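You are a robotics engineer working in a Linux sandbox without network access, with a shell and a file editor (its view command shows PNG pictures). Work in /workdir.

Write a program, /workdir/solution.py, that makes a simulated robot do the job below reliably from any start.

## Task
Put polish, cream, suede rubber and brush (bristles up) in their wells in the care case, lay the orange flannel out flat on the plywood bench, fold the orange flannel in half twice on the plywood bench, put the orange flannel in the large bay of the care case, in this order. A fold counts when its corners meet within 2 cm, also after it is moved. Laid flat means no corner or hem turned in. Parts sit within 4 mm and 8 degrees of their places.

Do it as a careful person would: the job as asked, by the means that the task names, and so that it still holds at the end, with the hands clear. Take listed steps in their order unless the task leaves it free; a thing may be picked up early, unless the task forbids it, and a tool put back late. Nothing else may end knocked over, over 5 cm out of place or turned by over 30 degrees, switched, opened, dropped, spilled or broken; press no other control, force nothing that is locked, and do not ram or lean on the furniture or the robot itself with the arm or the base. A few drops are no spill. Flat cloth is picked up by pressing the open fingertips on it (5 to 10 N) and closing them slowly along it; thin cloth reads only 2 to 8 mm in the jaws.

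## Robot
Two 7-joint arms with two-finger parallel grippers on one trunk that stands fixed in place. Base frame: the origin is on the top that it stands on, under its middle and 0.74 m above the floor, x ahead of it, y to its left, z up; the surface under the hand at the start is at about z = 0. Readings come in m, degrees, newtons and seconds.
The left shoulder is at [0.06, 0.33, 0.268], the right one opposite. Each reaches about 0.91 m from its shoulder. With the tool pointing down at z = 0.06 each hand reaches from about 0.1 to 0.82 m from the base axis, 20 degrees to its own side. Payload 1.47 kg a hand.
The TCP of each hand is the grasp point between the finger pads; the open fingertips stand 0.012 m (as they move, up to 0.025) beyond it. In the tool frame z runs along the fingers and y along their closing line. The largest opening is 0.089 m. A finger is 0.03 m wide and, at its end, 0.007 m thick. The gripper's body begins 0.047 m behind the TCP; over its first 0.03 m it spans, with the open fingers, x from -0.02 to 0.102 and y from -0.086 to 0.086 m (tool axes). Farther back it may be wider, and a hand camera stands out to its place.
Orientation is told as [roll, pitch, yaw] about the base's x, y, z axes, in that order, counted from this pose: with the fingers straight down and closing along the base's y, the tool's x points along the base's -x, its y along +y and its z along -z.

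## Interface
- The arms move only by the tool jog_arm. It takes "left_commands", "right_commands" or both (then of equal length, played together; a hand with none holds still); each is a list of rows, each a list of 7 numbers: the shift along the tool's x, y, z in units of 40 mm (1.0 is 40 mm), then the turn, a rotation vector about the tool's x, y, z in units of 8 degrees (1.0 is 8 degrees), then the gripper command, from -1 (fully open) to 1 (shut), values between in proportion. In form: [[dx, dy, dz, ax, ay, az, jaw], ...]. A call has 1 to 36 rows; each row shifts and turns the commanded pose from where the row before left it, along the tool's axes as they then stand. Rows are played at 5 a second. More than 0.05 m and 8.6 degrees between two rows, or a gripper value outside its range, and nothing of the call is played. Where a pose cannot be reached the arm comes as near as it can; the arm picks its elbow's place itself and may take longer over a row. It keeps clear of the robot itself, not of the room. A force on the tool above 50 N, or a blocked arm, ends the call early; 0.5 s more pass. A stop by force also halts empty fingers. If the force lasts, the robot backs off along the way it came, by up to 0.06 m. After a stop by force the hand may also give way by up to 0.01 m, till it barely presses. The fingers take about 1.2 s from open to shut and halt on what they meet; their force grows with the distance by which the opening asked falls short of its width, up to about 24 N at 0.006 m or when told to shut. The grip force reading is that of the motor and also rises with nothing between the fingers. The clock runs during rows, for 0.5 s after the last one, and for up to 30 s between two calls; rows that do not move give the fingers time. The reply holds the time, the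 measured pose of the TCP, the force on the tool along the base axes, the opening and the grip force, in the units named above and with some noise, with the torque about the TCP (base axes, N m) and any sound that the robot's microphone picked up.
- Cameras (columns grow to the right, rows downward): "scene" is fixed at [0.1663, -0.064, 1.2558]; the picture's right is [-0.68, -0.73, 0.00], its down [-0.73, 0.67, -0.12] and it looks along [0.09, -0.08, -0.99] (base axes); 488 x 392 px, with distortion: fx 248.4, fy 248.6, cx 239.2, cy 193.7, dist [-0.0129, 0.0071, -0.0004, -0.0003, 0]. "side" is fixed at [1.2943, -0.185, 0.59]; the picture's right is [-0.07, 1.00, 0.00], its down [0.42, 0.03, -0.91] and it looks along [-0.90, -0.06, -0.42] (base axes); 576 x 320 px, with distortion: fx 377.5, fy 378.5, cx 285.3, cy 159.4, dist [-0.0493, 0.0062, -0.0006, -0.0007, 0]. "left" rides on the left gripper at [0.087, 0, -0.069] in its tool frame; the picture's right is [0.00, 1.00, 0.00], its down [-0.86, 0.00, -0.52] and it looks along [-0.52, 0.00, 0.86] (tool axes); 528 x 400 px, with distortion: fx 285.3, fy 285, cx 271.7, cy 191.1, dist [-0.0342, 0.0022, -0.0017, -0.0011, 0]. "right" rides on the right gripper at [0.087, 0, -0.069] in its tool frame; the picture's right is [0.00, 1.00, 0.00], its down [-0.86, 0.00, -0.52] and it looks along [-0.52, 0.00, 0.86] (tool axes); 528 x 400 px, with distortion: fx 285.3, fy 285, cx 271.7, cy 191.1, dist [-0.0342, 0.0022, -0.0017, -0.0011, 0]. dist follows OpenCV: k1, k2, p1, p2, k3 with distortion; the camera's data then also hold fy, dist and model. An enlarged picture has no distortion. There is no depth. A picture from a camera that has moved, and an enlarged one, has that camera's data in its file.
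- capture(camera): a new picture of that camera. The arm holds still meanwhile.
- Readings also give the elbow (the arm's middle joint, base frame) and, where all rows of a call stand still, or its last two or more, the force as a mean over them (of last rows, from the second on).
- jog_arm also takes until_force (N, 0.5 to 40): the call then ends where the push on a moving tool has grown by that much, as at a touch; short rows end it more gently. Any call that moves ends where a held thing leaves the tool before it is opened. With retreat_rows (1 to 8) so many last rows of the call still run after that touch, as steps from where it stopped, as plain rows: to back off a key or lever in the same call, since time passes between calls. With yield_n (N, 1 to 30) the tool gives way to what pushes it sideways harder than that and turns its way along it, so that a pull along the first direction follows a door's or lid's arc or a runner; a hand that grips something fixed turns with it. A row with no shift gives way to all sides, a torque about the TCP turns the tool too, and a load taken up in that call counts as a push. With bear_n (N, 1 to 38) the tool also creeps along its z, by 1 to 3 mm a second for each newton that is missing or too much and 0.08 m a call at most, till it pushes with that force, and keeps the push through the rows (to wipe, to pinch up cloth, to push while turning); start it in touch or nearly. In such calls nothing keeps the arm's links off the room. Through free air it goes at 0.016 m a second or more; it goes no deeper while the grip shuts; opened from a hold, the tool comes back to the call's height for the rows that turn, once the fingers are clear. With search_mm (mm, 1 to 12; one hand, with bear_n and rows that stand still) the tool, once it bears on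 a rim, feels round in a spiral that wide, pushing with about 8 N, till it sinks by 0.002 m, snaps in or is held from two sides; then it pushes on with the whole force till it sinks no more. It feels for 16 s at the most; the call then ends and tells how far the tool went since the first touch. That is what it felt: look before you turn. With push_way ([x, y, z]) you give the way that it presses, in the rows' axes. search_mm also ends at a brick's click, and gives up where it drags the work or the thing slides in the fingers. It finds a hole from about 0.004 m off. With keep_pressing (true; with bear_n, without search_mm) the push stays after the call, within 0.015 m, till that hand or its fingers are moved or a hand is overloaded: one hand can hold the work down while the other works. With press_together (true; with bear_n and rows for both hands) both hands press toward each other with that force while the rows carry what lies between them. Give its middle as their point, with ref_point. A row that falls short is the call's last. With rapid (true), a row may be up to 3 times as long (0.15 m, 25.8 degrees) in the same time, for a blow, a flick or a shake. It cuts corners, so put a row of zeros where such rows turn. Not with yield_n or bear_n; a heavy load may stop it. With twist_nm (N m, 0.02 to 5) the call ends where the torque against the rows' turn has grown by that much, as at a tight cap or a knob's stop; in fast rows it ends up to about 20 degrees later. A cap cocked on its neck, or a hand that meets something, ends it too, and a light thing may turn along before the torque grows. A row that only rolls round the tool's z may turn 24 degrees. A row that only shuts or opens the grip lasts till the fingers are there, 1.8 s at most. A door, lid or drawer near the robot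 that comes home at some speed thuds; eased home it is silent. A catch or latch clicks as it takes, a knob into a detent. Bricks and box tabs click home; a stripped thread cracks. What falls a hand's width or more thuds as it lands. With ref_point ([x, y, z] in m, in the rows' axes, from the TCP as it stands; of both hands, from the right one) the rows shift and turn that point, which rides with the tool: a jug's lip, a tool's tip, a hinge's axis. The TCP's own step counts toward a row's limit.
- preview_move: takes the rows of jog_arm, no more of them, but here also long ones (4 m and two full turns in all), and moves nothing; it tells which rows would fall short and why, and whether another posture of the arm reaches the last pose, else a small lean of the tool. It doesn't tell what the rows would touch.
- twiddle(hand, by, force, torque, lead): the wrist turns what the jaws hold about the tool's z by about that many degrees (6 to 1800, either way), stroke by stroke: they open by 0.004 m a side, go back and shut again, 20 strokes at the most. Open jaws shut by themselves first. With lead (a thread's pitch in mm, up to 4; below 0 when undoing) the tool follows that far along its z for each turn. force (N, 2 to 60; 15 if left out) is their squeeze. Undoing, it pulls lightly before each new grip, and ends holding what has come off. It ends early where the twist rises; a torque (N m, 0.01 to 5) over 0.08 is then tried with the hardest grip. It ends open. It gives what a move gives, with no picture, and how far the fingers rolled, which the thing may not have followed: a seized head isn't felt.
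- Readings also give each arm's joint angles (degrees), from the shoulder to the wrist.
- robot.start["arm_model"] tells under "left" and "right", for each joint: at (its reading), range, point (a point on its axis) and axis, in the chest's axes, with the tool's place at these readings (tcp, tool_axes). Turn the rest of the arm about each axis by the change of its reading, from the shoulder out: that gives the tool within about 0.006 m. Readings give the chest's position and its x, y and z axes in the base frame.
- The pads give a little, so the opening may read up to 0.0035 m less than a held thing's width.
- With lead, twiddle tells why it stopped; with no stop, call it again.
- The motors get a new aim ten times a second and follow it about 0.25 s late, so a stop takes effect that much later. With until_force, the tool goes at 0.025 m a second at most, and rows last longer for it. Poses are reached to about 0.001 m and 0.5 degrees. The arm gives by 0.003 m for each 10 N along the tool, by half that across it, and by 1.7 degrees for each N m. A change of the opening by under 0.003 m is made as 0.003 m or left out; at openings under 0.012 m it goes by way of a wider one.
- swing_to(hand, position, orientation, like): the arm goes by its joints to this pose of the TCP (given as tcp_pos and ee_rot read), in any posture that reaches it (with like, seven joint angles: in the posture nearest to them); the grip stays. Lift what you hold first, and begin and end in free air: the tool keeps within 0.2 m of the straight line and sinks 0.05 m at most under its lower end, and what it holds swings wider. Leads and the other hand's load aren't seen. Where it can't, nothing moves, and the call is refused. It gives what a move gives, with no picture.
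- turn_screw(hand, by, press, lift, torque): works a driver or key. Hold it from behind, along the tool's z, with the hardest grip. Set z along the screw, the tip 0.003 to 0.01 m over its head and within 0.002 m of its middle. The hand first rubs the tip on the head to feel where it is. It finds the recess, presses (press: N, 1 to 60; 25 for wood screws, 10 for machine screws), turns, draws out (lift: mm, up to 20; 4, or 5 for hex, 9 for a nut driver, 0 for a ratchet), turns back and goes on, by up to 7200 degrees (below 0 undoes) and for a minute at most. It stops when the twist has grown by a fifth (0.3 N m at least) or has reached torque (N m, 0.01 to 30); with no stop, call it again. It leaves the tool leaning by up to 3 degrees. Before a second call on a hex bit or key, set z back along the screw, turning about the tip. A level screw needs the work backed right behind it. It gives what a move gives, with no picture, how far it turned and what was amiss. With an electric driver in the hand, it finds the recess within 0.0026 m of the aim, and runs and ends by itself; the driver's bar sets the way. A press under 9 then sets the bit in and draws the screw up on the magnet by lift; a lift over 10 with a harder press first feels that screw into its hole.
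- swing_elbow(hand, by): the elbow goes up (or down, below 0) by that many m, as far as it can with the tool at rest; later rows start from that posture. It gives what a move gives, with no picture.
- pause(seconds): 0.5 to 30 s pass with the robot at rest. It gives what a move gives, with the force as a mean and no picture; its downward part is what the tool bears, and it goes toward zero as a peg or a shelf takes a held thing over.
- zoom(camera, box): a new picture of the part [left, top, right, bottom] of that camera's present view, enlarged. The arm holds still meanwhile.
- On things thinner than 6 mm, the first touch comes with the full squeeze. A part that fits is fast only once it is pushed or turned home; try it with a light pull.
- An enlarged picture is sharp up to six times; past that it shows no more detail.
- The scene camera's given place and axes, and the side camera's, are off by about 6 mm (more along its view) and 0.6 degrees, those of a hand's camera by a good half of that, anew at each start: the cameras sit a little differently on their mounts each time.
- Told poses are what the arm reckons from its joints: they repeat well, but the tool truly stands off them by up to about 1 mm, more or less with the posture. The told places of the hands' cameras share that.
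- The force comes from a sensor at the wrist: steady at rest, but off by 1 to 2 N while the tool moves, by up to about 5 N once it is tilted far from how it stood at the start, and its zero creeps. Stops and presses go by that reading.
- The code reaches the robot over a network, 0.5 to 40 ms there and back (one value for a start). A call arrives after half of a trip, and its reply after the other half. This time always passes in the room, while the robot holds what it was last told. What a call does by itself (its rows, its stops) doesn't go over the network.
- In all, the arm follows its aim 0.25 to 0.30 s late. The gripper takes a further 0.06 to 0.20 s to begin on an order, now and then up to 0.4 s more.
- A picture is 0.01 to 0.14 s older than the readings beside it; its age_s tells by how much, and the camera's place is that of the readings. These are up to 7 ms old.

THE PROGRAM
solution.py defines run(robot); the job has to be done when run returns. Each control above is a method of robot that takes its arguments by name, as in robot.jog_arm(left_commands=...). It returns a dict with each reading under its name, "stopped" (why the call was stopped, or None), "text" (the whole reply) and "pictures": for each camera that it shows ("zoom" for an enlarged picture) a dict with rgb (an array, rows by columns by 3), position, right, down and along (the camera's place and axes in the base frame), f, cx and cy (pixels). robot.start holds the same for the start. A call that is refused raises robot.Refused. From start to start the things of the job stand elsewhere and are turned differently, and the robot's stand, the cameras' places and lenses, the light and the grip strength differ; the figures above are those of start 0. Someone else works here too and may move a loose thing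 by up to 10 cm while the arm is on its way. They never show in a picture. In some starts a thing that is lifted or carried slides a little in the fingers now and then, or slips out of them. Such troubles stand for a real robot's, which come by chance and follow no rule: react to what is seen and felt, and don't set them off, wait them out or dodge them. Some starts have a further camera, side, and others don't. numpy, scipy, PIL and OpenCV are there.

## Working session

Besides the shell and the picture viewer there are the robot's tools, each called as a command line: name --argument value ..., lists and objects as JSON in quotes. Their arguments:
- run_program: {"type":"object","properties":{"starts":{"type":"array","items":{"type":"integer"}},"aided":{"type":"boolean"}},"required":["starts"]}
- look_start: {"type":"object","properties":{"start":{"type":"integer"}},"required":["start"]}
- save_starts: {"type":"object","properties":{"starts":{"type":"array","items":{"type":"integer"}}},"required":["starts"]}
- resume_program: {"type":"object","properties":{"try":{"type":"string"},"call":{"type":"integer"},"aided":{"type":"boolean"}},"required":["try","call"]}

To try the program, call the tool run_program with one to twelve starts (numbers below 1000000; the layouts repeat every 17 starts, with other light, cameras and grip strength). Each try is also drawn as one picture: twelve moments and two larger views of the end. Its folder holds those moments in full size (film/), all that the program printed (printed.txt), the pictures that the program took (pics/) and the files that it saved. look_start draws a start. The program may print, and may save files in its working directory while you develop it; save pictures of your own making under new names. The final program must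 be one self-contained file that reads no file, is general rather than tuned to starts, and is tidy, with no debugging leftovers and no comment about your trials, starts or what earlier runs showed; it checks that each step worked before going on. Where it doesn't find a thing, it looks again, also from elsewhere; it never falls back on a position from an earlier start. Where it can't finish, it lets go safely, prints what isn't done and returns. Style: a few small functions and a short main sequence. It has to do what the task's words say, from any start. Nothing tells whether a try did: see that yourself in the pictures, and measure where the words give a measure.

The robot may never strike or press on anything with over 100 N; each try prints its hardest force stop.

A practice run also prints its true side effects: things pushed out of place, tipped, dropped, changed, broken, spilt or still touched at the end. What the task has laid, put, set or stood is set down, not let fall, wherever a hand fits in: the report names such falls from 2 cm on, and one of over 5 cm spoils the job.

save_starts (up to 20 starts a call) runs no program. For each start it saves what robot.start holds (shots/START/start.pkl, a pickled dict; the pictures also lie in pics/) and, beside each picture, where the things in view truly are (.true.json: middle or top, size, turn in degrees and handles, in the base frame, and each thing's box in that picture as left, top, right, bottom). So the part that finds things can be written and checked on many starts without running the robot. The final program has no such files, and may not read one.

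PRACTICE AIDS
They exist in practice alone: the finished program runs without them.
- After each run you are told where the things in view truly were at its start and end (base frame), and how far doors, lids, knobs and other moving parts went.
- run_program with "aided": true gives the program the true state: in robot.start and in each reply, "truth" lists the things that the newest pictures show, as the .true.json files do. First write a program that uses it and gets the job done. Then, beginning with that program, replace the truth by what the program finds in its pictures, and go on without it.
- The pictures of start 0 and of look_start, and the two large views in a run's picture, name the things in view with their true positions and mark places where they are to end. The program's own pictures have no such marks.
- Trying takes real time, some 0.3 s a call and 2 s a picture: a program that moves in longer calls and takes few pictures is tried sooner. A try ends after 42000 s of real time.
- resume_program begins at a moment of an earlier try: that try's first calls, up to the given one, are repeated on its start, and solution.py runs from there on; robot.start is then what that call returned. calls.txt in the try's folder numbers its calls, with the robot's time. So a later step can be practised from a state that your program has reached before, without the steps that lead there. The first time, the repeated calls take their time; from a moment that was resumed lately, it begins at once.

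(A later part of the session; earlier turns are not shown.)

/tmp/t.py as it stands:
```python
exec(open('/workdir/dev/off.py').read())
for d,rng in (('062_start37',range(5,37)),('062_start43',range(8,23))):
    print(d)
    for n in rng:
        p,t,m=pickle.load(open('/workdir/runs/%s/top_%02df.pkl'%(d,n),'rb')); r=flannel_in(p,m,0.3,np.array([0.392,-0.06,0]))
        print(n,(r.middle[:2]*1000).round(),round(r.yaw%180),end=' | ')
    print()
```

```bash
cd /workdir; cat src/p4.py src/p5.py
```

```text
# ---------------------------------------------------------------- packing the parts

GRIP_HEIGHTS = {"polish": 0.0155, "cream": 0.024, "rubber": 0.0135, "brush": 0.0085}  # of the fingertips
CARRY_HEIGHT = 0.066  # of a carried part's underside
BOARD = [-0.055, -0.1, 0.34, 0.38, BOARD_TOP]  # blocks in the case's frame: middle, size, top
CASE_BLOCKS = [BOARD, [0, 0, 0.2, 0.14, INSERT_TOP], [0, -0.1, 0.21, 0.35, CASE_FLOOR],
               *([x, -0.1, 0.007, 0.35, 0.042] for x in (-0.1015, 0.1015)),
               *([0, y, 0.21, 0.007, 0.042] for y in (-0.2715, -0.0725, 0.0715))]


def solids(case, parts):
    """(middle, axes, size, is round) of all that a finger must not hit."""
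    blocks = [(in_case(case, (x, y), 0), turn(case[2] * UP), np.array([long, wide, 2 * top]), False)
              for x, y, long, wide, top in CASE_BLOCKS]
    return blocks + [(middle, frame, SIZES[name], name in LIDS) for name, (middle, frame) in parts.items()]


def clearance(p, things):
    """The least distance of the fingers and the gripper's body from these solids and the bench."""
    end, half = tip_length(p[6]), p[6] / 2
    fingers = [[x, side * (half + thick), end - back] for x in np.linspace(-0.015, 0.015, 5) for side in (-1, 1)
               for thick, back in ((0, 0), (0.007, 0), (0.007, 0.008), (0.015, 0.01), (0.016, 0.02), (0.02, 0.035))]
    body = list(itertools.product((-0.02, 0.04, 0.1), (-0.02, 0.02), [-0.047])) + [(0, -.07, -.04), (0, .07, -.04)]
    points = p[:3] + np.r_[fingers, body] @ axes(p).T
    least = points[:, 2].min()
    for middle, frame, size, is_round in things:
        local = np.abs((points - middle) @ frame)
        if is_round:
            local[:, :2] = np.c_[norm(local[:, :2]), np.zeros(len(local))]
        beyond = local - size / 2
        least = min(least, (norm(np.maximum(beyond, 0)) + np.minimum(beyond.max(1), 0)).min())
    return least


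def closing_lines(name, frame):
    """(direction, width) of each nearly level line along which the jaws can shut on a part."""
    if name in BLOCKS:
        return [(line, size) for line, size in zip(frame.T, SIZES[name]) if size < 0.07 and abs(line[2]) < 0.6]
    lying = tilt(frame[:, 2]) > 50
    return [(line, SIZES[name][0]) for line in ([unit(np.cross(frame[:, 2], UP))] if lying else RING[:24:3] @ frame.T)]


def grips(name, middle, frame):
    """Yields (fingertips' middle, fingers' direction, closing line, width, direction to be turned up, cost)."""
    size = SIZES[name]
    tops = [top for top in ([frame[:, 2], -frame[:, 2]] if name == "rubber" else [frame[:, 2]]) if tilt(top) < 125]
    for top, (line, width) in itertools.product(tops, closing_lines(name, frame)):
        sunk = min(0.003, 0.7 * size.min() - 0.02)
        if tilt(top) <= 50:
            shifts, rolls = ((0, -0.03, 0.03), (0, -18, 18)) if name == "brush" else ([0], [0])
            for lean, shift, roll in itertools.product((0, -14, 14, -26, 26), shifts, rolls):
                along, rolled = turn(line * lean) @ -top, turn(frame[:, 0] * roll)  # the jaws roll it as they shut
                edge = np.cross(line, along)
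                higher = 0.01 * edge * np.sign(edge @ top) * abs(lean / 26) ** 0.5 + 0.0002 * abs(roll) * top
                tip = middle + rolled @ (top * (GRIP_HEIGHTS[name] - size[2] / 2) + higher + shift * frame[:, 0])
                cost = 0.0004 * abs(lean) + 0.2 * abs(shift) + 0.001 * abs(roll)
                yield tip, rolled @ along, rolled @ line, width, rolled @ top, cost
            continue
        down = -unit(UP - line[2] * line)
        if abs(line @ top) < 0.5:  # turned upright between the jaws, or nearly
            for lean, short in ((38, 0), (45, 0), (52, 0), (45, 0.35), (55, 0.35), (62, 0.35)):
                along = turn(line * np.sign(line @ np.cross(top, UP)) * lean) @ -top
                yield middle + sunk * along, along, line, width, unit(top + short * UP), 0.01 * short
        elif name == "brush":  # tipped so far that it settles on its back
            yield middle + sunk * down, down, line, width, unit(top - down), 0
        for lean in (0, -25, 25):  # only moved to where there is more room
            along = turn(line * lean) @ down
            yield middle + sunk * along, along, line, width, UP, 0.1 + 0.0004 * abs(lean)


def reaches(hand, tcp, tool, jaw, things):
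    """Yields (merit, pose) for each winding of the wrist that has room for this place of the tool."""
    p = pose_of(tcp, tool, jaw)
    free = clearance(p, things)
    for yaw in wrist_yaws(hand, p[3], 360) if free > -0.006 else []:
        p = np.r_[p[:3], yaw, p[4:]]
        margin = min(room({**PARK, hand: q}) for q in (p, lifted(drawn_back(p, 0.07))))
        if margin > 0:
            yield min(margin, 0.025) + 5 * min(free, 0.004) + 10 * min(free, 0), p


def half_height(name, frame):
    upward = np.abs(frame[2]) * SIZES[name] / 2
    return upward.sum() if name in BLOCKS else norm(upward[:2]) + upward[2]


def carry_way(grip, release):
    """The poses of a low carry: straight up, across, and straight down to just above the place."""
    height = max(max(grip[2], release[2]) + 0.03, release[2] - CASE_FLOOR + CARRY_HEIGHT)
    return [np.r_[p[:2], height, p[3:6], 0] for p in (grip, release)] + [with_jaw(shifted(release, 0.015 * UP), 0)]


def carry_plans(name, part, targets, things):
    """(hand, pose at the grip, pose at the release, width) of ways to bring a part to a target, the best first."""
    middle, frame = part
    options = [(merit - cost, hand, p, width, up) for tip, along, line, width, up, cost in grips(name, *part)
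               for across, hand in itertools.product((line, -line), SIDE) for merit, p in reaches(
                   hand, tip - along * tip_length(width), np.c_[np.cross(across, along), across, along],
                   width + 0.016, things)]
    plans = []
    for merit, hand, p, width, up in sorted(options, key=lambda option: -option[0])[:60]:
        level, ends = turn(unit(np.cross(up, UP)) * tilt(up)), []
        for floor, yaw in targets:
            carry = turn((yaw - bearing(level @ frame[:, 0])) * UP) @ level
            tcp = floor + UP * half_height(name, carry @ frame) + carry @ (p[:3] - middle)
            only_moved = up is UP  # then a quarter turn gives the next grip a new chance
            ends += [(more - 0.00004 * abs(abs(q[3] - p[3]) - 90 * only_moved), q)
                     for more, q in reaches(hand, tcp, carry @ axes(p), width + 0.005, things)]
        plans += [(merit + more, hand, p, q, width) for more, q in sorted(ends, key=lambda end: -end[0])[:1]]
        if len(plans) == 20:
            break
    return [plan[1:] for plan in sorted(plans, key=lambda plan: -plan[0])]


def approach(arms, name, plans):
    """Takes a hand up to the part for the first plan that the robot can follow through. Returns that plan."""
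    for hand, grip, release, width in plans:
        way = {hand: [grip, *carry_way(grip, release), release, drawn_back(release, 0.04)]}
        if way_room(way) > 0 and arms.travel({hand: with_jaw(drawn_back(grip, 0.07), OPEN)}) and arms.can_go(way):
            return hand, grip, release, width
    raise Unfinished(f"no hand has room to move the {name}")


def back_off(arms, hand, jaw):
    """Opens the jaws to this width and draws the hand back along its fingers."""
    arms.holding.discard(hand)
    arms.move({hand: with_jaw(arms.at[hand], jaw)}, rest=1)
    arms.move({hand: drawn_back(arms.at[hand], 0.04)}, step=0.015)


def still_there(picture, name, part):
    found = outline_near(name, picture, part[0], 0.05)
    return found and np.abs(outline_misfit(name, *part, [(picture, found[0])])).mean() < 2.5


def pick(arms, hand, grip, width):
    """Goes down round a part and grips it. Backs off if the way is blocked or the width is wrong."""
    arms.move({hand: drawn_back(grip, 0.035)}, step=0.015, rest=2)
    if arms.move({hand: grip}, step=0.01, until_force=6) or norm((arms.at[hand] - grip)[:3]) < 0.003:
        arms.move({hand: with_jaw(arms.at[hand], 0)}, rest=2)
        if abs(arms.width(hand) - width) < 0.007:
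            arms.holding.add(hand)
            return True
    back_off(arms, hand, max(grip[6], arms.width(hand) + 0.008))
    return False


def lower(arms, hand, release, case=None):
    """Carries the gripped part low to its place and lowers it till it stands; into a well if the case is given."""
    *across, above = carry_way(arms.at[hand], release)
    if not arms.move({hand: across}, step=0.025) or case is not None and not case_still_at(arms.picture(hand), case):
        return False
    if arms.move({hand: above}, step=0.01, until_force=5):
        arms.move({hand: with_jaw(shifted(release, -0.003 * UP), 0)}, step=0.003, until_force=4)
    if case is not None and 0.0055 < arms.at[hand][2] - release[2] < 0.014:
        arms.feel(hand, 6, 4)
    return arms.at[hand][2] - release[2] < 0.0055


def set_down(arms, hand, grip, release, case):
    """Sets the gripped part down at its place, or else back where it was. Returns the pose at which it let go."""
    if not lower(arms, hand, release, case) and arms.width(hand) > 0.01:
        lower(arms, hand, grip)
        arms.move({hand: shifted(arms.at[hand], -0.1 * UP)}, until_force=3)
    opened_at = arms.at[hand]
    back_off(arms, hand, max(arms.width(hand) + 0.006, release[6]))
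    return opened_at


def is_seated(name, part, case):
    middle, frame = part
    off = middle - in_case(case, WELLS[name], CASE_FLOOR + SIZES[name][2] / 2)
    askew = abs(wrap(bearing(frame[:, 0]) - case[2] - 90, 180)) if name in BLOCKS else 0
    return norm(off[:2]) < 0.0035 and abs(off[2]) < 0.004 and abs(frame[2, 2]) > 0.995 and askew < 6


def targets_for(name, frame, case):
    """(point of the floor, yaw) for a level part in its well, or for a tilted one in the large bay."""
    if abs(frame[2, 2]) > 0.995:
        yaws = (90, 270) if name in BLOCKS else range(0, 360, 15)
        return True, [(in_case(case, WELLS[name], CASE_FLOOR), case[2] + yaw) for yaw in yaws]
    return False, [(in_case(case, np.add(BAY, [-0.01, 0.01]), CASE_FLOOR), yaw) for yaw in range(0, 360, 30)]


def pack(arms, name, parts, case):
    """Seats a part in its well, first standing it up in the large bay if need be. Returns the case's place."""
    doubted = None
    for _ in range(12):
        part = parts[name]
        if is_seated(name, part, case) or is_seated(name, part, case := find_case(arms, case)):
            return case
        to_well, targets = targets_for(name, part[1], case)
        things = solids(case, {other: place for other, place in parts.items() if other != name})
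        hand, grip, release, width = approach(arms, name, carry_plans(name, part, targets, things))
        unmoved = doubted is not None and norm(doubted - part[0]) < 0.004
        if not (unmoved or still_there(arms.picture(hand), name, part)):
            doubted = part[0]
        elif pick(arms, hand, grip, width):
            opened_at = set_down(arms, hand, grip, release, case if to_well else None)
            parts[name] = np.r_[fingertips(opened_at)[:2], 0.03], part[1]
        parts[name] = find_part(arms, name, parts, case)
    raise Unfinished(f"the {name} is not in its well")


def pack_parts(arms):
    """Finds the case and the parts and seats them in the task's order. Returns the case's place."""
    case = find_case(arms)
    for hand in SIDE:
        calibrate(arms, hand, case)
    parts = {}
    for name in WELLS:
        parts[name] = find_part(arms, name, parts, case)
    for name in WELLS:
        case = pack(arms, name, parts, case)
    return case


# ---------------------------------------------------------------- seeing the flannel and the bench

FLANNEL = 0.295  # its side
PITCH = 0.001  # of its maps
SHAPES = [([289, 288], [312, 308], 14), ([289, 138], [313, 156], 14), ([143, 141], [164, 160], 14)]  # box and dent, mm
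FRONT = 0.16  # from the flat flannel's middle to the bench's front edge
OUT = 45  # the way out over the bench's cut corner
Site = namedtuple("Site", "case edge place")  # the case, the cut corner's middle, the flat flannel's middle
Tip = namedtuple("Tip", "at into doubt", defaults=[0])  # the doubt is small for the cloth's own corners
Flannel = namedtuple("Flannel", "middle yaw size dent share ridge outline tips")  # dent: from its box to its outline


def on_case(points, case):
    """Which of these points lie on the case or close beside it."""
    return (np.abs((points - in_case(case, [0, -0.1], 0)) @ turn(case[2] * UP))[..., :2] < [0.12, 0.188]).all(-1)


def orange_in(picture, middle, half, case):
    """A map round `middle`: the flannel's mask (None if it is not there), and each pixel's place and steepness."""
    plan, places = from_above(picture, middle, half, PITCH)
    rg, gb, _ = colours(plan, 0.8)
    patches = blobs(smoothed((rg > 0.31) & (~on_case(places, case) | (gb > 0.45)), 3, 5), 900)
    mask = max(patches, key=lambda patch: (gb[patch] > 0.5).sum(), default=None)
    if mask is None or (gb[mask] > 0.5).sum() < 500:
        return None, places, None
    return ndimage.binary_fill_holes(mask), places, np.clip(np.percentile(gb[mask], 85) - gb, 0, 1)


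def outline_of(mask, places):
    """Points a millimetre apart round a mask, anticlockwise."""
    points = ndimage.gaussian_filter1d(places[border(mask)], 1.0, axis=0, mode="wrap")
    points = points[::int(np.sign(np.cross(points, np.roll(points, -1, 0))[:, 2].sum())) or 1]
    points = np.r_[points, points[:1]]
    along = np.r_[0, np.cumsum(norm(np.diff(points, axis=0)))]
    return np.stack([np.interp(np.arange(0, along[-1], 0.001), along, axis) for axis in points.T], 1)


def straight(points):
    """The direction of a row of points, and how far they stray from it."""
    offsets = points - points.mean(0)
    way = np.linalg.svd(offsets, full_matrices=False)[2][0]
    return way * np.sign(way @ offsets[-1]), norm(np.cross(offsets, way)).max()


def tips_of(outline, places, steepness):
    """The outline's corners. The cloth's own are square, with straight hems, and lie level; they come first."""
    before, after = unit(outline - np.roll(outline, 14, 0)), unit(np.roll(outline, -14, 0) - outline)
    bend = np.degrees(np.arctan2(np.cross(before, after)[:, 2], (before * after).sum(1)))
    tips = []
    for i in np.flatnonzero((bend == ndimage.maximum_filter1d(bend, 29, mode="wrap")) & (bend > 45)):
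        ways, strays = zip(*(straight(outline[(i + way * np.arange(4, 30)) % len(outline)]) for way in (1, -1)))
        distance = norm(places - outline[i])
        slopes = [steepness[distance <= max(reach, distance.min())].mean() / 0.1 for reach in (0.02, 0.05)]
        angle = abs(wrap(bearing(ways[0]) - bearing(ways[1])))
        doubt = norm([(angle - 90) / 15, max(strays) / 0.0015, *slopes]) ** 2
        tips.append(Tip(outline[i] * [1, 1, 0], bearing(sum(ways)), doubt))
    return sorted(tips, key=lambda tip: tip.doubt)


def ridge_of(steepness, inner):
    """How far the steepest square centimetre or two stand out from the cloth round them."""
    near, wide = (ndimage.gaussian_filter(steepness * inner, reach)[inner]
                  / ndimage.gaussian_filter(inner * 1.0, reach)[inner] for reach in (2.5, 16))
    return np.sort(near - wide)[-150:][0]


def flannel_in(picture, middle, half, case):
    """The flannel as this picture shows it round `middle`, or None."""
    mask, places, steepness = orange_in(picture, middle, half, case)
    if mask is None:
        return None
    outline, inner = outline_of(mask, places), ndimage.binary_erosion(mask, iterations=3)
    box = (x, y), size, yaw = cv2.minAreaRect(outline[:, :2].astype("f4") * 1000)
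    corners = cv2.boxPoints(box) / 1000
    rim = np.linspace(corners, np.roll(corners, 1, 0), 20).reshape(-1, 1, 2)
    return Flannel(np.array([x / 1000, y / 1000, 0]), yaw + 90 * (size[0] < size[1]), np.sort(size)[::-1] / 1000,
                   norm(rim - outline[:, :2]).min(1).max(), mask.sum() * (PITCH / FLANNEL) ** 2,
                   ridge_of(steepness, inner), outline, tips_of(outline, places[inner], steepness[inner]))


def find_flannel(arms, case, guess):
    """Looks down on the flannel, first where it should be and then all over the bench."""
    for spot in [guess, *SEARCH_SPOTS[::-1], guess]:
        for _ in range(4):
            picture = next(views(arms, spot, 0.48, 0.24, slants=(0,)), None) or next(views(arms, spot, 0.4), None)
            flannel = picture and flannel_in(picture, spot + (0.002 + CASE_FLOOR * on_case(spot, case)) * UP, 0.3, case)
            if not flannel:
                break
            if norm(flannel.middle - spot) < 0.04:
                return flannel
            spot = flannel.middle
    raise Unfinished("the flannel was not found")


def has_shape(flannel, folds, jutting=False):
    """Whether the flannel lies as it should after so many folds, with nothing turned in. A jutting end may droop."""
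    least, most, dent = SHAPES[folds]
    size, corners = flannel.size * 1000, sum(tip.doubt < 8 for tip in flannel.tips)
    fits = (size > np.subtract(least, 14 * jutting)).all() and (size < np.add(most, 4 * jutting)).all()
    smooth = flannel.dent * 1000 < dent + 8 * jutting and flannel.ridge < 0.18 + 0.07 * jutting
    return fits and smooth and (folds > 0 or corners >= 3)


def corner_of(flannel, way):
    """The flannel's outermost point on this bearing."""
    return flannel.outline[np.argmax(flannel.outline @ heading(way))] * [1, 1, 0]


def end_of(flannel, way):
    """The middle of the flannel's side that faces about this way, and the way that it does face."""
    left, right = corner_of(flannel, way + 45), corner_of(flannel, way - 45)
    return Tip((left + right) / 2, way + wrap(bearing(left - right) - 90 - way))


def cut_corner_in(picture, middle):
    """The middle of the bench's cut far left corner and the x of its front edge; None if they are not in view."""
    plan, places = from_above(picture, middle, 0.22, PITCH)
    rg, gb, _ = colours(plan)
    wood = blobs(smoothed(rg + gb > 0.25, 5, 21), 20000)
    if not wood:
        return None
    rim = outline_of(wood[0], places)
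    front, cut, left = ((rim @ heading(way)) for way in (0, OUT, 90))
    x, out, y = (np.median(far[far > far.max() - 0.006]) for far in (front, cut, left))
    length = np.sqrt(2) * (x + y) - 2 * out
    on_cut = np.count_nonzero(np.abs(cut - out) < 0.003) * 0.001
    if length < 0.1 or on_cut < 0.7 * length or max(x - middle[0], y - middle[1]) > 0.2:
        return None
    return np.array([x, y, 0]) - (length / 2 - 0.002) * heading(OUT), x


def find_site(arms, case):
    """Measures the bench's cut corner, where the flannel can be gripped by its faces, and the free place beside it."""
    for aside in ([0, 0.4], [0, 0.48], [-0.06, 0.34], [0.05, 0.44], [0, 0.56], [0, 0.3]):
        spot = np.r_[case[:2] + aside, 0]
        for picture in itertools.islice(views(arms, spot, 0.4, hands=["left"], slants=(0,)), 2):
            if found := cut_corner_in(picture, spot):
                edge, front = found
                return Site(case, edge, np.array([front - FRONT, max(edge[1] - 0.2, case[1] + 0.245), 0]))
    raise Unfinished("the bench's corner was not found")
```

```bash
cd /workdir; cat src/p3.py; cat dev/d2.py dev/dbg.py dev/cq.sh dev/mk.sh dev/t.py
```

```text
# ---------------------------------------------------------------- the case

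BOARD_TOP, CASE_FLOOR, INSERT_TOP = 0.012, 0.017, 0.027
INSERT_COLOUR = np.array([-0.26, 0.08])
INSERT_SIZE = np.array([0.196, 0.138])
# Places in the case's own frame: from the insert's middle, y away from the large bay.
WELLS = {"polish": [0.060, -0.032], "cream": [0.060, 0.034], "rubber": [-0.0705, 0], "brush": [-0.008, 0]}
BAY = [0, -0.173]
SEARCH_SPOTS = np.array([[.36, -.1, 0], [.2, 0, 0], [.3, -.3, 0], [.35, .2, 0], [.2, -.15, 0], [.48, -.2, 0],
                         [.35, -.48, 0], [.4, .36, 0], [.1, .12, 0], [.1, -.14, 0]])


def in_case(case, xy, z):
    """A point of the case, which is given as (x, y, yaw), in the base frame."""
    return [case[0], case[1], z] + turn(case[2] * UP) @ [xy[0], xy[1], 0]


def is_green(colour):
    return ndimage.binary_opening((colour[0] < -0.09) & (colour[1] > -0.08) & (colour[1] < 0.3), iterations=2)


def insert_in(picture, middle, half=0.15, pitch=0.0005):
    """The largest green patch round a point: its mask, and the map's colours and places."""
    plan, places = from_above(picture, np.r_[middle[:2], INSERT_TOP], half, pitch)
    colour = colours(plan)
    green = blobs(is_green(colour), 0.003 / pitch**2)
    return green[0] if green else np.zeros(colour[0].shape, bool), colour, places


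def wells_in(picture, case):
    """The pixel of each empty well's middle, at half its depth."""
    green, colour, places = insert_in(picture, case)
    floors = blobs(ndimage.binary_fill_holes(green) & (colour[0] > 0.03), 3000)
    middles = [places[floor].mean(0) for floor in floors]
    return {name: project(picture, middle) for name, xy in WELLS.items() for middle in middles
            if norm(middle - in_case(case, xy, INSERT_TOP)) < 0.025}


def case_near(arms, guess, hands):
    """Measures the case's (x, y, yaw) from straight above its insert; None if it is not there."""
    for _ in range(3):
        picture = next(views(arms, np.r_[guess[:2], INSERT_TOP], 0.26, 0.13, hands, slants=(0,)), None)
        green, _, places = insert_in(picture, guess) if picture else (np.zeros(1), 0, 0)
        if not green.any():
            return None
        case, size = rectangle(places[border(green)])
        if norm(case[:2] - guess[:2]) < 0.02 and np.abs(size - INSERT_SIZE).max() < 0.016:
            return case
        guess = case
    return None


def find_case(arms, guess=None, hands=SIDE):
    """Measures the case where it was last seen, or else looks for it all over the bench."""
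    case = None if guess is None else case_near(arms, guess, hands)
    for spot in np.r_[SEARCH_SPOTS, SEARCH_SPOTS[:4]]:
        for picture in itertools.islice(views(arms, spot, 0.3), int(case is None)):
            green, _, places = insert_in(picture, spot, 0.3, 0.002)
            case = case_near(arms, places[green].mean(0), hands) if green.any() else None
    if case is None:
        raise Unfinished("the care case was not found")
    return case


def case_still_at(picture, case):
    """Whether a close picture shows the green insert where it was measured."""
    plan, places = from_above(picture, np.r_[case[:2], INSERT_TOP], 0.2, 0.002)
    local = ((places - in_case(case, [0, 0], 0)) @ turn(case[2] * UP))[is_green(colours(plan)), :2]
    local = local[(np.abs(local) < INSERT_SIZE / 2 + 0.025).all(1)]
    astray = (np.abs(local) > INSERT_SIZE / 2 + 0.004).any(1)
    for name, xy in WELLS.items():
        astray |= (np.abs(local - xy) < SIZES[name][1::-1] / 2 - 0.009).all(1)
    return len(local) > 600 and astray.mean() < 0.015


def mount_error(sightings):
    """The camera's error on its mount that makes its sightings of the wells agree, or None."""
    depth = (CASE_FLOOR + INSERT_TOP) / 2

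    def misfit(error):
        places = [np.array([on_plane(remounted(picture, error), wells[name], depth)
                            for picture, wells in sightings if name in wells]) for name in WELLS]
        spread = np.concatenate([seen - seen.mean(0) for seen in places if len(seen)])
        return np.r_[spread.ravel() / 0.0003, error[:3] / 0.003, error[3:] / 0.3]

    if min(len(wells) for _, wells in sightings) < 3:
        return None
    fit = least_squares(misfit, np.zeros(6), x_scale=[0.001] * 3 + [0.1] * 3)
    return fit.x if np.abs(fit.fun).max() < 5 else None


def calibrate(arms, hand, case):
    """Learns a hand camera's colour cast and mounting error from views of the empty wells."""
    for _ in range(3):
        middle, sightings = np.r_[case[:2], INSERT_TOP], []
        for yaw, height, slant, aside in ((30, 0.24, 18, 0.05), (110, 0.2, 0, 0), (205, 0.24, 12, 0.05)):
            aim = middle + aside * heading((yaw + 90) * SIDE[hand])
            arms.travel({hand: view_pose(aim, yaw * SIDE[hand], height, slant)})
            picture = arms.picture(hand, middle, 0.15)
            sightings.append((picture, wells_in(picture, case)))
        error = mount_error(sightings)
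        if error is not None:
            green, colour, _ = insert_in(picture, case)
            arms.cast[hand] = np.r_[np.median(colour[:2, green], 1) - INSERT_COLOUR, 0]
            arms.mount[hand] = error
            return
        case = find_case(arms, case)
    raise Unfinished("the empty wells were not found")


# ---------------------------------------------------------------- seeing the parts

SIZES = {"polish": np.array([0.054, 0.054, 0.025]), "cream": np.array([0.040, 0.040, 0.042]),
         "rubber": np.array([0.050, 0.032, 0.024]), "brush": np.array([0.114, 0.034, 0.032])}
LIDS = {"polish": (0.0255, 0.0, 0.012), "cream": (0.020, 0.0115, 0.0115)}  # radius, least and most depth seen
BLOCKS = {"rubber": ([0, 0, 0], [0.0430, 0.0250, 0.0185]), "brush": ([0, 0, 0.0105], [0.0973, 0.0224, 0.008])}
ROUNDING = 0.003  # of the blocks' edges
STANCES = {"polish": [[0, 0, 0]], "cream": [[0, 0, 0], [0, 90, 0]],
           "rubber": [[0, 0, 0], [90, 0, 0], [0, 90, 0]], "brush": [[0, 0, 0], [90, 0, 0], [-90, 0, 0]]}
CORNERS = np.array(list(itertools.product((-0.5, 0.5), repeat=3)))
RING = heading(np.arange(0, 360, 7.5))
COMPASS = RING[::2, :2]


def part_mask(name, picture):
    """Pixels of the polish's and the cream's lid, the rubber's lit faces or the brush's bristles."""
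    rg, gb, light = colours(picture)
    light = light - np.median(light)
    millimetre = picture["f"] * 0.001 / picture["position"][2]
    if name == "polish":
        return smoothed((rg - 2 * gb > 0.13) & (rg > 0.15), millimetre, 2 * millimetre)
    if name == "cream":
        return smoothed((rg + gb < -0.3) & (gb < -0.15), millimetre, millimetre)
    if name == "rubber":
        return smoothed((np.abs(rg) < 0.08) & (np.abs(gb) < 0.045) & (light > -0.1), millimetre, 5 * millimetre)
    detail = np.abs(light - cv2.GaussianBlur(light, (0, 0), max(1.8, millimetre)))
    rough = smoothed(cv2.GaussianBlur(detail, (0, 0), 1.5 * millimetre) > 0.022, 12 * millimetre, 0)
    dark = light + 1.3 * np.maximum(0, rg + gb - 0.12) < -0.12
    grey = (np.abs(rg - 0.06) < 0.17) & (np.abs(gb - 0.04) < 0.15)
    bristles = smoothed(rough & dark & grey, 3 * millimetre, 6 * millimetre)
    core = smoothed(ndimage.binary_fill_holes(bristles), 6 * millimetre, 13 * millimetre)
    return bristles & (ndimage.distance_transform_edt(~core) < 4.5 * millimetre) & core.any()


def outlines(name, picture):
    """(pixel hull, rough place) of each patch in the picture that may be this part."""
    found, length = [], SIZES[name].max()
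    patches = blobs(part_mask(name, picture), 40)
    hulls = [cv2.convexHull(np.argwhere(patch)[:, ::-1].astype("f4"))[:, 0] for patch in patches]
    for own in hulls:
        pixel = (on_plane(picture, own.mean(0), 0.03) - picture["position"]) @ picture["along"] / picture["f"]
        hull = np.concatenate([other for other in hulls if other is own or name in LIDS
                               and norm(other[:, None] - own).max() * pixel < 1.2 * length])
        centre, size, _ = cv2.minAreaRect(hull)
        inside = (hull > 1).all() and (hull < np.array(picture["rgb"].shape[1::-1]) - 2).all()
        if inside and 0.6 < max(size) * pixel / length < 1.5 and 0.007 < min(size) * pixel < 2 * SIZES[name][1]:
            found.append((hull, on_plane(picture, centre, 0.03)))
    return found


def model_points(name, middle, frame, camera):
    """Points that the part's patch surely covers, and points that it surely lies within."""
    if name in BLOCKS:
        offset, size = BLOCKS[name]
        points = middle + (offset + CORNERS * size) @ frame.T
        return points[np.argsort(points[:, 2])[4 * (name == "rubber"):]], points
    radius, least, most = LIDS[name]
    top, spokes = middle + frame[:, 2] * SIZES[name][2] / 2, RING @ frame.T
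    rim = top + radius * spokes
    facing = spokes @ (camera - top) > radius
    seen = np.r_[rim[facing | ((camera - top) @ frame[:, 2] > 0)], rim[facing] - least * frame[:, 2]]
    return (seen if len(seen) else rim), np.r_[rim, rim - most * frame[:, 2]]


def outline_misfit(name, middle, frame, sightings):
    """How far (mm), in each direction of each picture, the patch's edge is from the model's."""
    misfits = []
    for picture, hull in sightings:
        least, most = [(project(picture, points) @ COMPASS.T).max(0)
                       for points in model_points(name, middle, frame, picture["position"])]
        pixel = (middle - picture["position"]) @ picture["along"] / picture["f"]
        edge = (hull @ COMPASS.T).max(0) - ROUNDING * (name in BLOCKS) / pixel
        off = 1000 * pixel * (edge - 0.9 * np.clip(edge, least, np.maximum(least, most)) - 0.1 * least)
        misfits.append(off - 0.7 * np.clip(np.median(off), -1, 1))
    return np.concatenate(misfits)


def fit_pose(name, middle, frame, sightings, free=slice(6)):
    """Refines a pose over the chosen ones of x, y, yaw, z, roll and pitch: (middle, frame, mean misfit)."""
    def moved(values):
        change = np.zeros(6)
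        change[free] = values
        return middle + change[[0, 1, 3]] / 1000, turn(change[[4, 5, 2]]) @ frame

    def misfit(values):
        middle, frame = moved(values)
        rolled = frame[2, 1] * frame[2, 2] * (name == "brush")  # the bristles do not show a slight roll
        return np.r_[outline_misfit(name, middle, frame, sightings), 0.002 * values, [20 * rolled] * 5]

    fit = least_squares(misfit, np.zeros(6)[free], loss="soft_l1", f_scale=0.4, max_nfev=25, ftol=1e-3)
    return (*moved(fit.x), np.abs(fit.fun).mean())


def tilt(axis):
    return np.degrees(np.arccos(np.clip(axis[2], -1, 1)))


def doubt(name, middle, frame, sightings):
    """Counts against a pose: upside down, or on its side with the wrong colour where its base should be."""
    if name == "rubber" or tilt(frame[:, 2]) < 50:
        return 0
    base = middle - 0.009 * frame[:, 2] + 0.013 * UP
    yellow = np.array([ndimage.map_coordinates(colours(picture, 2)[1], project(picture, base[None]).T[::-1], order=0)
                       for picture, _ in sightings])
    return (tilt(frame[:, 2]) > 115) + np.mean(yellow < 0.27 if name == "brush" else yellow > 0.09)


def fit_part(name, near, sightings, case):
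    """The part's best pose in any stance, set level on the surface under it where that fits as well."""
    yaws = range(0, 360, 60) if name == "cream" else range(0, 180, 60)
    frames = [turn(yaw * UP) @ turn(stance) for stance in STANCES[name]
              for yaw in (yaws if name in BLOCKS or any(stance) else [0])]
    fits = [fit_pose(name, near, frame, sightings) for frame in frames]
    middle, frame, misfit = min(fits, key=lambda fit: fit[2] + doubt(name, *fit[:2], sightings))
    standing = np.argmax(np.abs(frame[2]))
    if name in LIDS and standing < 2:
        return middle, frame, misfit
    axis = frame[:, standing] * np.sign(frame[2, standing])
    level = turn(unit(np.cross(axis, UP)) * tilt(axis)) @ frame
    inside = (np.abs(((middle - in_case(case, [0, -0.1], 0)) @ turn(case[2] * UP))[:2]) < [0.105, 0.175]).all()
    heights = np.array([CASE_FLOOR, INSERT_TOP] if inside else [0, BOARD_TOP]) + SIZES[name][standing] / 2
    height = heights[np.argmin(np.abs(heights - middle[2]))]
    flat = fit_pose(name, np.r_[middle[:2], height], level, sightings, slice(3))
    close = tilt(axis) < 6 and abs(height - middle[2]) < 0.004
    return flat if close or flat[2] < misfit + (0.25 if name == "polish" else 0.1) else (middle, frame, misfit)


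def outline_near(name, picture, place, within):
    found = [(norm((rough - place)[:2]), i, hull, rough) for i, (hull, rough) in enumerate(outlines(name, picture))]
    return min(found)[2:] if found and min(found)[0] < within else None


def measure_part(arms, name, place, case):
    """The part's middle and axes from three close views; None if it is not near that place."""
    for _ in range(2):
        sightings, misses = [], 0
        for picture in views(arms, place, 0.2, 0.105):
            found = outline_near(name, picture, place, 0.11)
            misses += not found
            if found:
                sightings.append((picture, found[0]))
                rough = found[1]
            if len(sightings) == 3 or misses == 2 + len(sightings):
                break
        if len(sightings) < 2:
            return None
        middle, frame, misfit = fit_part(name, rough, sightings, case)
        if misfit < 1.6 and 0 < middle[2] < 0.08:
            return middle, frame
        place = rough
    return None


def find_part(arms, name, parts, case):
    """Measures a part where it was last seen, or else looks for it all over the bench."""
    guess = parts[name][0] if name in parts else None
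    found, tried = None if guess is None else measure_part(arms, name, guess, case), []
    spots = SEARCH_SPOTS[np.argsort(norm(SEARCH_SPOTS - ([0.2, -0.1, 0] if guess is None else guess)))]
    others = [middle for other, (middle, _) in parts.items() if other != name]
    for spot in np.r_[spots, spots[:4]]:
        for picture in itertools.islice(views(arms, spot, 0.3), int(found is None)):
            for _, place in outlines(name, picture):
                likely = norm(POST_BALLS[:, :2] - place[:2]).min() > 0.075 and norm(place - spot) < 0.25
                if not found and likely and sum(norm(place - old) < 0.03 for old in tried) < 2:
                    tried.append(place)
                    found = measure_part(arms, name, place, case)
                    found = found if found and all(norm(found[0] - other) > 0.025 for other in others) else None
    if not found:
        raise Unfinished(f"the {name} was not found")
    return found


import traceback
FILM=[]
def tr(): return TRUTH.get('orange flannel')
def corners(): return np.array(tr()['own_corners']) if tr() else np.zeros((4,3))
def keep(im,tag):
    im=im.copy(); cv2.putText(im,tag,(3,im.shape[0]-8),0,0.7*im.shape[0]/330,(255,255,255),2); cv2.imwrite('f%02d.jpg'%len(FILM),im[...,::-1]); FILM.append(tag)
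def truth_text():
    if not tr(): return ''
    C=corners(); o=tr()['lies_open']; g=sorted(round(1000*norm(C[i]-C[j])) for i,j in itertools.combinations(range(4),2))
    if 0.4<o<0.6 and g[1]<70:
        P=sorted(itertools.combinations(range(4),2),key=lambda p:norm(C[p[0]]-C[p[1]]))[:2]; P.sort(key=lambda p:-C[p[0]][1])
        return 'open %.2f top-low %s'%(o,[(np.sign(C[j][2]-C[i][2]+1e-6)*(C[j]-C[i])*1000).round().astype(int).tolist() for i,j in P])
    if g[-1]<70: return 'open %.2f G %d %s'%(o,g[-1],np.c_[((C-C.mean(0))@turn(45*UP))[:,:2]*1000,C[:,2]*1000].round().astype(int).tolist())
    return 'open %.2f g %s z %s'%(o,g[:2],(C[:,2]*1000).round().astype(int).tolist())
LASTF=[None]
_fi=flannel_in
def flannel_in(picture,middle,half,case):
    r=_fi(picture,middle,half,case); LASTF[0]=(picture,middle,r); return r
def show(tag):
    picture,middle,r=LASTF[0]
    if r is None: keep(picture['rgb'],tag+' none'); return
    half=max(0.12,r.size[0]*0.68); plan,pl=from_above(picture,r.middle+0.002*UP,half,half/165); im=plan['rgb'].copy(); px=lambda q:tuple(((q-pl[0,0])[:2]/(half/165)).round().astype(int).tolist())
    if tr():
        for i,k in enumerate(on_plane(picture,project(picture,corners()),0.002)): cv2.circle(im,px(k),3,(0,255,255),1)
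    for t in r.tips[:6]: cv2.putText(im,'%.0f'%t.doubt,px(t.at-0.012*heading(t.into)),0,0.5,(255,255,255),1)
    n=len(FILM); keep(im,'%d %s %.2f'%(n,tag,tr()['lies_open'] if tr() else 0)); pickle.dump((picture,tr(),middle),open('top_%02d%s.pkl'%(n,tag),'wb'))
    log('#%d %s t%.0f'%(n,tag,ARMS[0].robot.clock),(r.size*1000).round().astype(int).tolist(),'dent %.0f r%.0f s%.0f'%(r.dent*1000,r.ridge*100,r.share*100),[k for k in range(3) if has_shape(r,k)],truth_text())
_ff=find_flannel
def find_flannel(*a):
    r=_ff(*a); show('f')
    if len(FILM)>LIMIT or ARMS[0].robot.clock>TMAX: raise Unfinished('practice limit')
    return r
LIMIT=40; TMAX=1500
_trl=trail
def trail(*a):
    log('   TRAIL'); return _trl(*a)
PAIR=['']; SP=[0]
_hs=hem_spots
def hem_spots(tips,m):
    a,b=tips
    p=LASTF[0][0]; K=on_plane(p,project(p,corners()),0.002)
    nm=lambda q:('abcd'[np.argmin(norm((K-q.at)[:,:2]))] if norm((K-q.at)[:,:2]).min()<0.015 else 'F')+'%.0f'%q.doubt
    PAIR[0]='%s-%s'%(nm(a),nm(b)); PAIR[0]+='<' if m[0][0]>0.035 else '>' if m[1][0]>0.035 else ''; SP[0]=_hs(tips,m); return SP[0]
def mishap_logged(name):
    f=globals()[name]
    def g(*a):
        log(name) if name!='flatten' else 0
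        try: return f(*a)
        except Mishap as e:
            tb=traceback.extract_tb(e.__traceback__); log('  MISHAP t%.0f'%ARMS[0].robot.clock,'>'.join('%s:%d'%(t.name,t.lineno) for t in tb[1:] if t.name!='g'),[a[0].width(h) for h in SIDE]); raise
    globals()[name]=g
for _n in ('flatten','fold_once','fold_again','put_in_bay'): mishap_logged(_n)
_pi=pinch
_pr=press
Z={}
def standing(p): return fingertips(p)[2] - 0.012 * abs(axes(p)[2, 0])
def press(arms,poses,f):
    t=arms.robot.clock; _pr(arms,poses,f); Z.clear()
    if min(arms.force(h)[2] for h in poses)<0.7*f or arms.robot.clock-t>12: log('   PRESS',f,'%.0fs'%(arms.robot.clock-t),[arms.force(h)[2] for h in poses])
    pass; Z.update({h[0]+('%d'%round(float(norm(arms.at[h][4:6]))/12) if norm(arms.at[h][4:6])>6 else ''):round(1000*float(standing(arms.at[h])),1) for h in poses})
def pinch(arms,poses,*a):
    r=None; PAIR[0]+=''.join('/%d'%wrap(q[3]-90-SP[0][h].into,180).round() for h,q in poses.items()).replace('/0/0','') if PAIR[0] else ''
    try: _pi(arms,poses,*a); r=1
    finally: log('   pinch' if r else '   NOPINCH',PAIR[0],' '.join('%s=%s'%z for z in Z.items()),[round(1000*arms.width(h),1) for h in poses if arms.width(h)<0.03]); PAIR[0]=''
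_sq=squeeze
def squeeze(arms,hands,jaws,force):
    _sq(arms,hands,jaws,force)
    if force==8 and min(arms.width(h) for h in hands)<=PLEAT: log('   empty%d'%(jaws[0]*1000),[round(1000*arms.width(h),1) for h in hands])
_st=stretch
def stretch(arms,s,m):
    r=_st(arms,s,m)
    if abs(r-0.26)>0.008: log('   sp %.0f>%.0f'%(1000*s,1000*r))
    return r
_sp=spread
def spread(arms,site,spots,final):
    r=_sp(arms,site,spots,final)
    if r and final: log('   EDGE')
    return r
_pn=pin
def pin(a,w):
    _pn(a,w)
_be=begin
def begin(arms,o):
    r=_be(arms,o)
    if r is None: log('   no:'+PAIR[0]); PAIR[0]=''
    return r
_fs=find_site
def find_site(arms,case):
    r=_fs(arms,case); c=np.array(TRUTH['wooden care case']['centre']) if 'wooden care case' in TRUTH else np.r_[case[:2]-[0,0.1],0]
    log('site',case.round(3),'edge err out/along',((r.edge-c-[0.1005,0.5675,0])@turn(45*UP)*1000)[:2].round(1),'front err %.1f'%(1000*(r.place[0]+FRONT-c[0]-0.155)),'cast',arms.cast,'mount',arms.mount); return r
_gf=grip_faces
def grip_faces(arms,*a): r=_gf(arms,*a); log('   faces',arms.width('left'),arms.force('left')); return r
_run=run
def run(robot):
    _run(robot); log('END t%.0f'%ARMS[0].robot.clock,truth_text())
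import builtins, pickle
np.set_printoptions(precision=4, suppress=True, linewidth=200)
_log=open('log.txt','w')
def log(*a): builtins.print(*a,file=_log,flush=True)
TRUTH={}
class Spy:
    def __init__(s,r):
        s.r=r; s.start=r.start; s.Refused=r.Refused; s.clock=0; TRUTH.update({t['name']:t for t in r.start.get('truth',[])})
    def __getattr__(s,n):
        def f(**kw):
            try: o=getattr(s.r,n)(**kw)
            except s.Refused as e: log('  REFUSED t',s.clock,n,kw.get('hand'),np.round(kw.get('position',0),2),str(e)[:160]); raise
            pass; TRUTH.update({t['name']:t for t in o.get('truth',[])}); s.clock=o.get('clock',s.clock)
            if o.get('stopped') and 'until_force' not in kw and 'search_mm' not in kw: log('  STOP t',s.clock,o['stopped'][:100],n,{k:v for k,v in kw.items() if 'commands' not in k},[o[h+'_joint angles'] for h in SIDE])
            if n=='swing_to' and np.abs(np.array(o[kw['hand']+'_joint angles'])-kw['like']).max()>15: log('  POSTURE',kw['hand'],np.round(kw['position'],2),np.round(kw['like']),o[kw['hand']+'_joint angles'])
            return o
        return f
_move=Arms.move
def _m(s,way,*a,**kw):
    ok=_move(s,way,*a,**kw)
    for h,w in way.items():
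        e=s.at[h]-np.atleast_2d(w)[-1]
        if not s.last['stopped'] and 'bear_n' not in kw and (norm(e[:3])>0.011 or norm(e[3:6])>2.5): log('  SHORT t',s.last['clock'],h,np.atleast_2d(w)[-1],e,s.last[h+'_joint angles'],s.last[h+'_ft_force'],s.last['text'][:200].split('clock')[0])
    return ok
Arms.move=_m
def traced(name,fmt):
    f=globals()[name]
    def g(*a,**k):
        r=f(*a,**k)
        try: log(name,'t=%.0f'%(ARMS[0].last['clock']),fmt(r,*a))
        except Exception as e: log(name,'fmt error',repr(e))
        return r
    globals()[name]=g
ARMS=[]
_init=Arms.__init__
def _i(s,r): _init(s,Spy(r)); ARMS.append(s)
Arms.__init__=_i
TN={'polish':'red polish tin','cream':'blue cream jar','rubber':'grey suede rubber','brush':'shoe brush'}
_on=outline_near
NF=[0]
def outline_near(name,picture,place,within):
    r=_on(name,picture,place,within)
    if r is None: NF[0]+=1; log('  no outline',name,NF[0]); pickle.dump((name,picture,place),open('fail%d.pkl'%NF[0],'wb'))
    return r
_tr=Arms.travel
def _t(s,goals,*a):
    r=_tr(s,goals,*a)
    if not r: log('  no travel t',s.last['clock'],{h:p[:6].round(2).tolist() for h,p in goals.items()})
    return r
Arms.travel=_t
def terr(n,m):
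    t=TRUTH.get(TN[n]); return ((m-t['centre'])*1e3).round(1).tolist()+[t['tilt']] if t else None
_feel=Arms.feel
def _f(s,h,*a): z=s.at[h].copy(); _feel(s,h,*a); log('  feel',((s.at[h]-z)[:3]*1e3).round(1),s.last['text'][:160].split('clock')[0].strip())
Arms.feel=_f
traced('measure_part',lambda r,a,n,p,c:(n,r and (r[0].round(3).tolist(),round(tilt(r[1][:,2])),terr(n,r[0]))))
traced('approach',lambda r,a,n,pl:'%s %s %s of %d'%(r[0],r[1][:6].round(2).tolist(),r[2][3:6].round(0),len(pl)))
traced('still_there',lambda r,p,n,pt:bool(r))
traced('case_still_at',lambda r,p,c:(r,r or pickle.dump((p,c),open('case%.0f.pkl'%ARMS[0].last['clock'],'wb'))))
traced('pick',lambda r,a,h,g,w:(r,a.width(h)))
_bo=back_off
def back_off(arms,hand,jaw): log('  release at',arms.at[hand][:3],arms.force(hand),arms.width(hand)); _bo(arms,hand,jaw)
#!/bin/bash
# cq.sh RUN [extra grep -v]: compact cloth log
cd /workdir; dev/cl.sh $1 "REFUSED|POSTURE|^site|no travel|${2:-^zzz}" | sed 's/stopped in row.*left the tool.*/left the tool/; s/:[0-9]*>/>/g; s/ open / /; s/ dent / d/; s/ f t/ t/; s/ g \[.*//; s/ k t[0-9]* .*\] \(0\.[0-9]*\).*/k/; s/^\(  SHORT t [0-9.]* [a-z]*\).*/\1/; s/ \[\] / /' | tr '\n' ' ' | sed 's/#\([0-9]*\) t/\n#\1 t/g; s/==/\n==/g; s/  */ /g' | sed 's/ \[\[[-0-9][^ ]*\]\]\]*//; s/ top-low//; s/faces \([0-9.]*\) \[[^]]*\]/faces \1/; s/NOPINCH /x/g; s/ \[\]//g; s/pinch //g; s/ s[0-9]* / /; s/fold_once\|fold_again\|put_in_bay//'; echo
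#!/bin/bash
cd /workdir; cat src/p*.py dev/dbg.py "$@" > solution.py; python -c "import ast;ast.parse(open('solution.py').read())"
TMAX=1600
```

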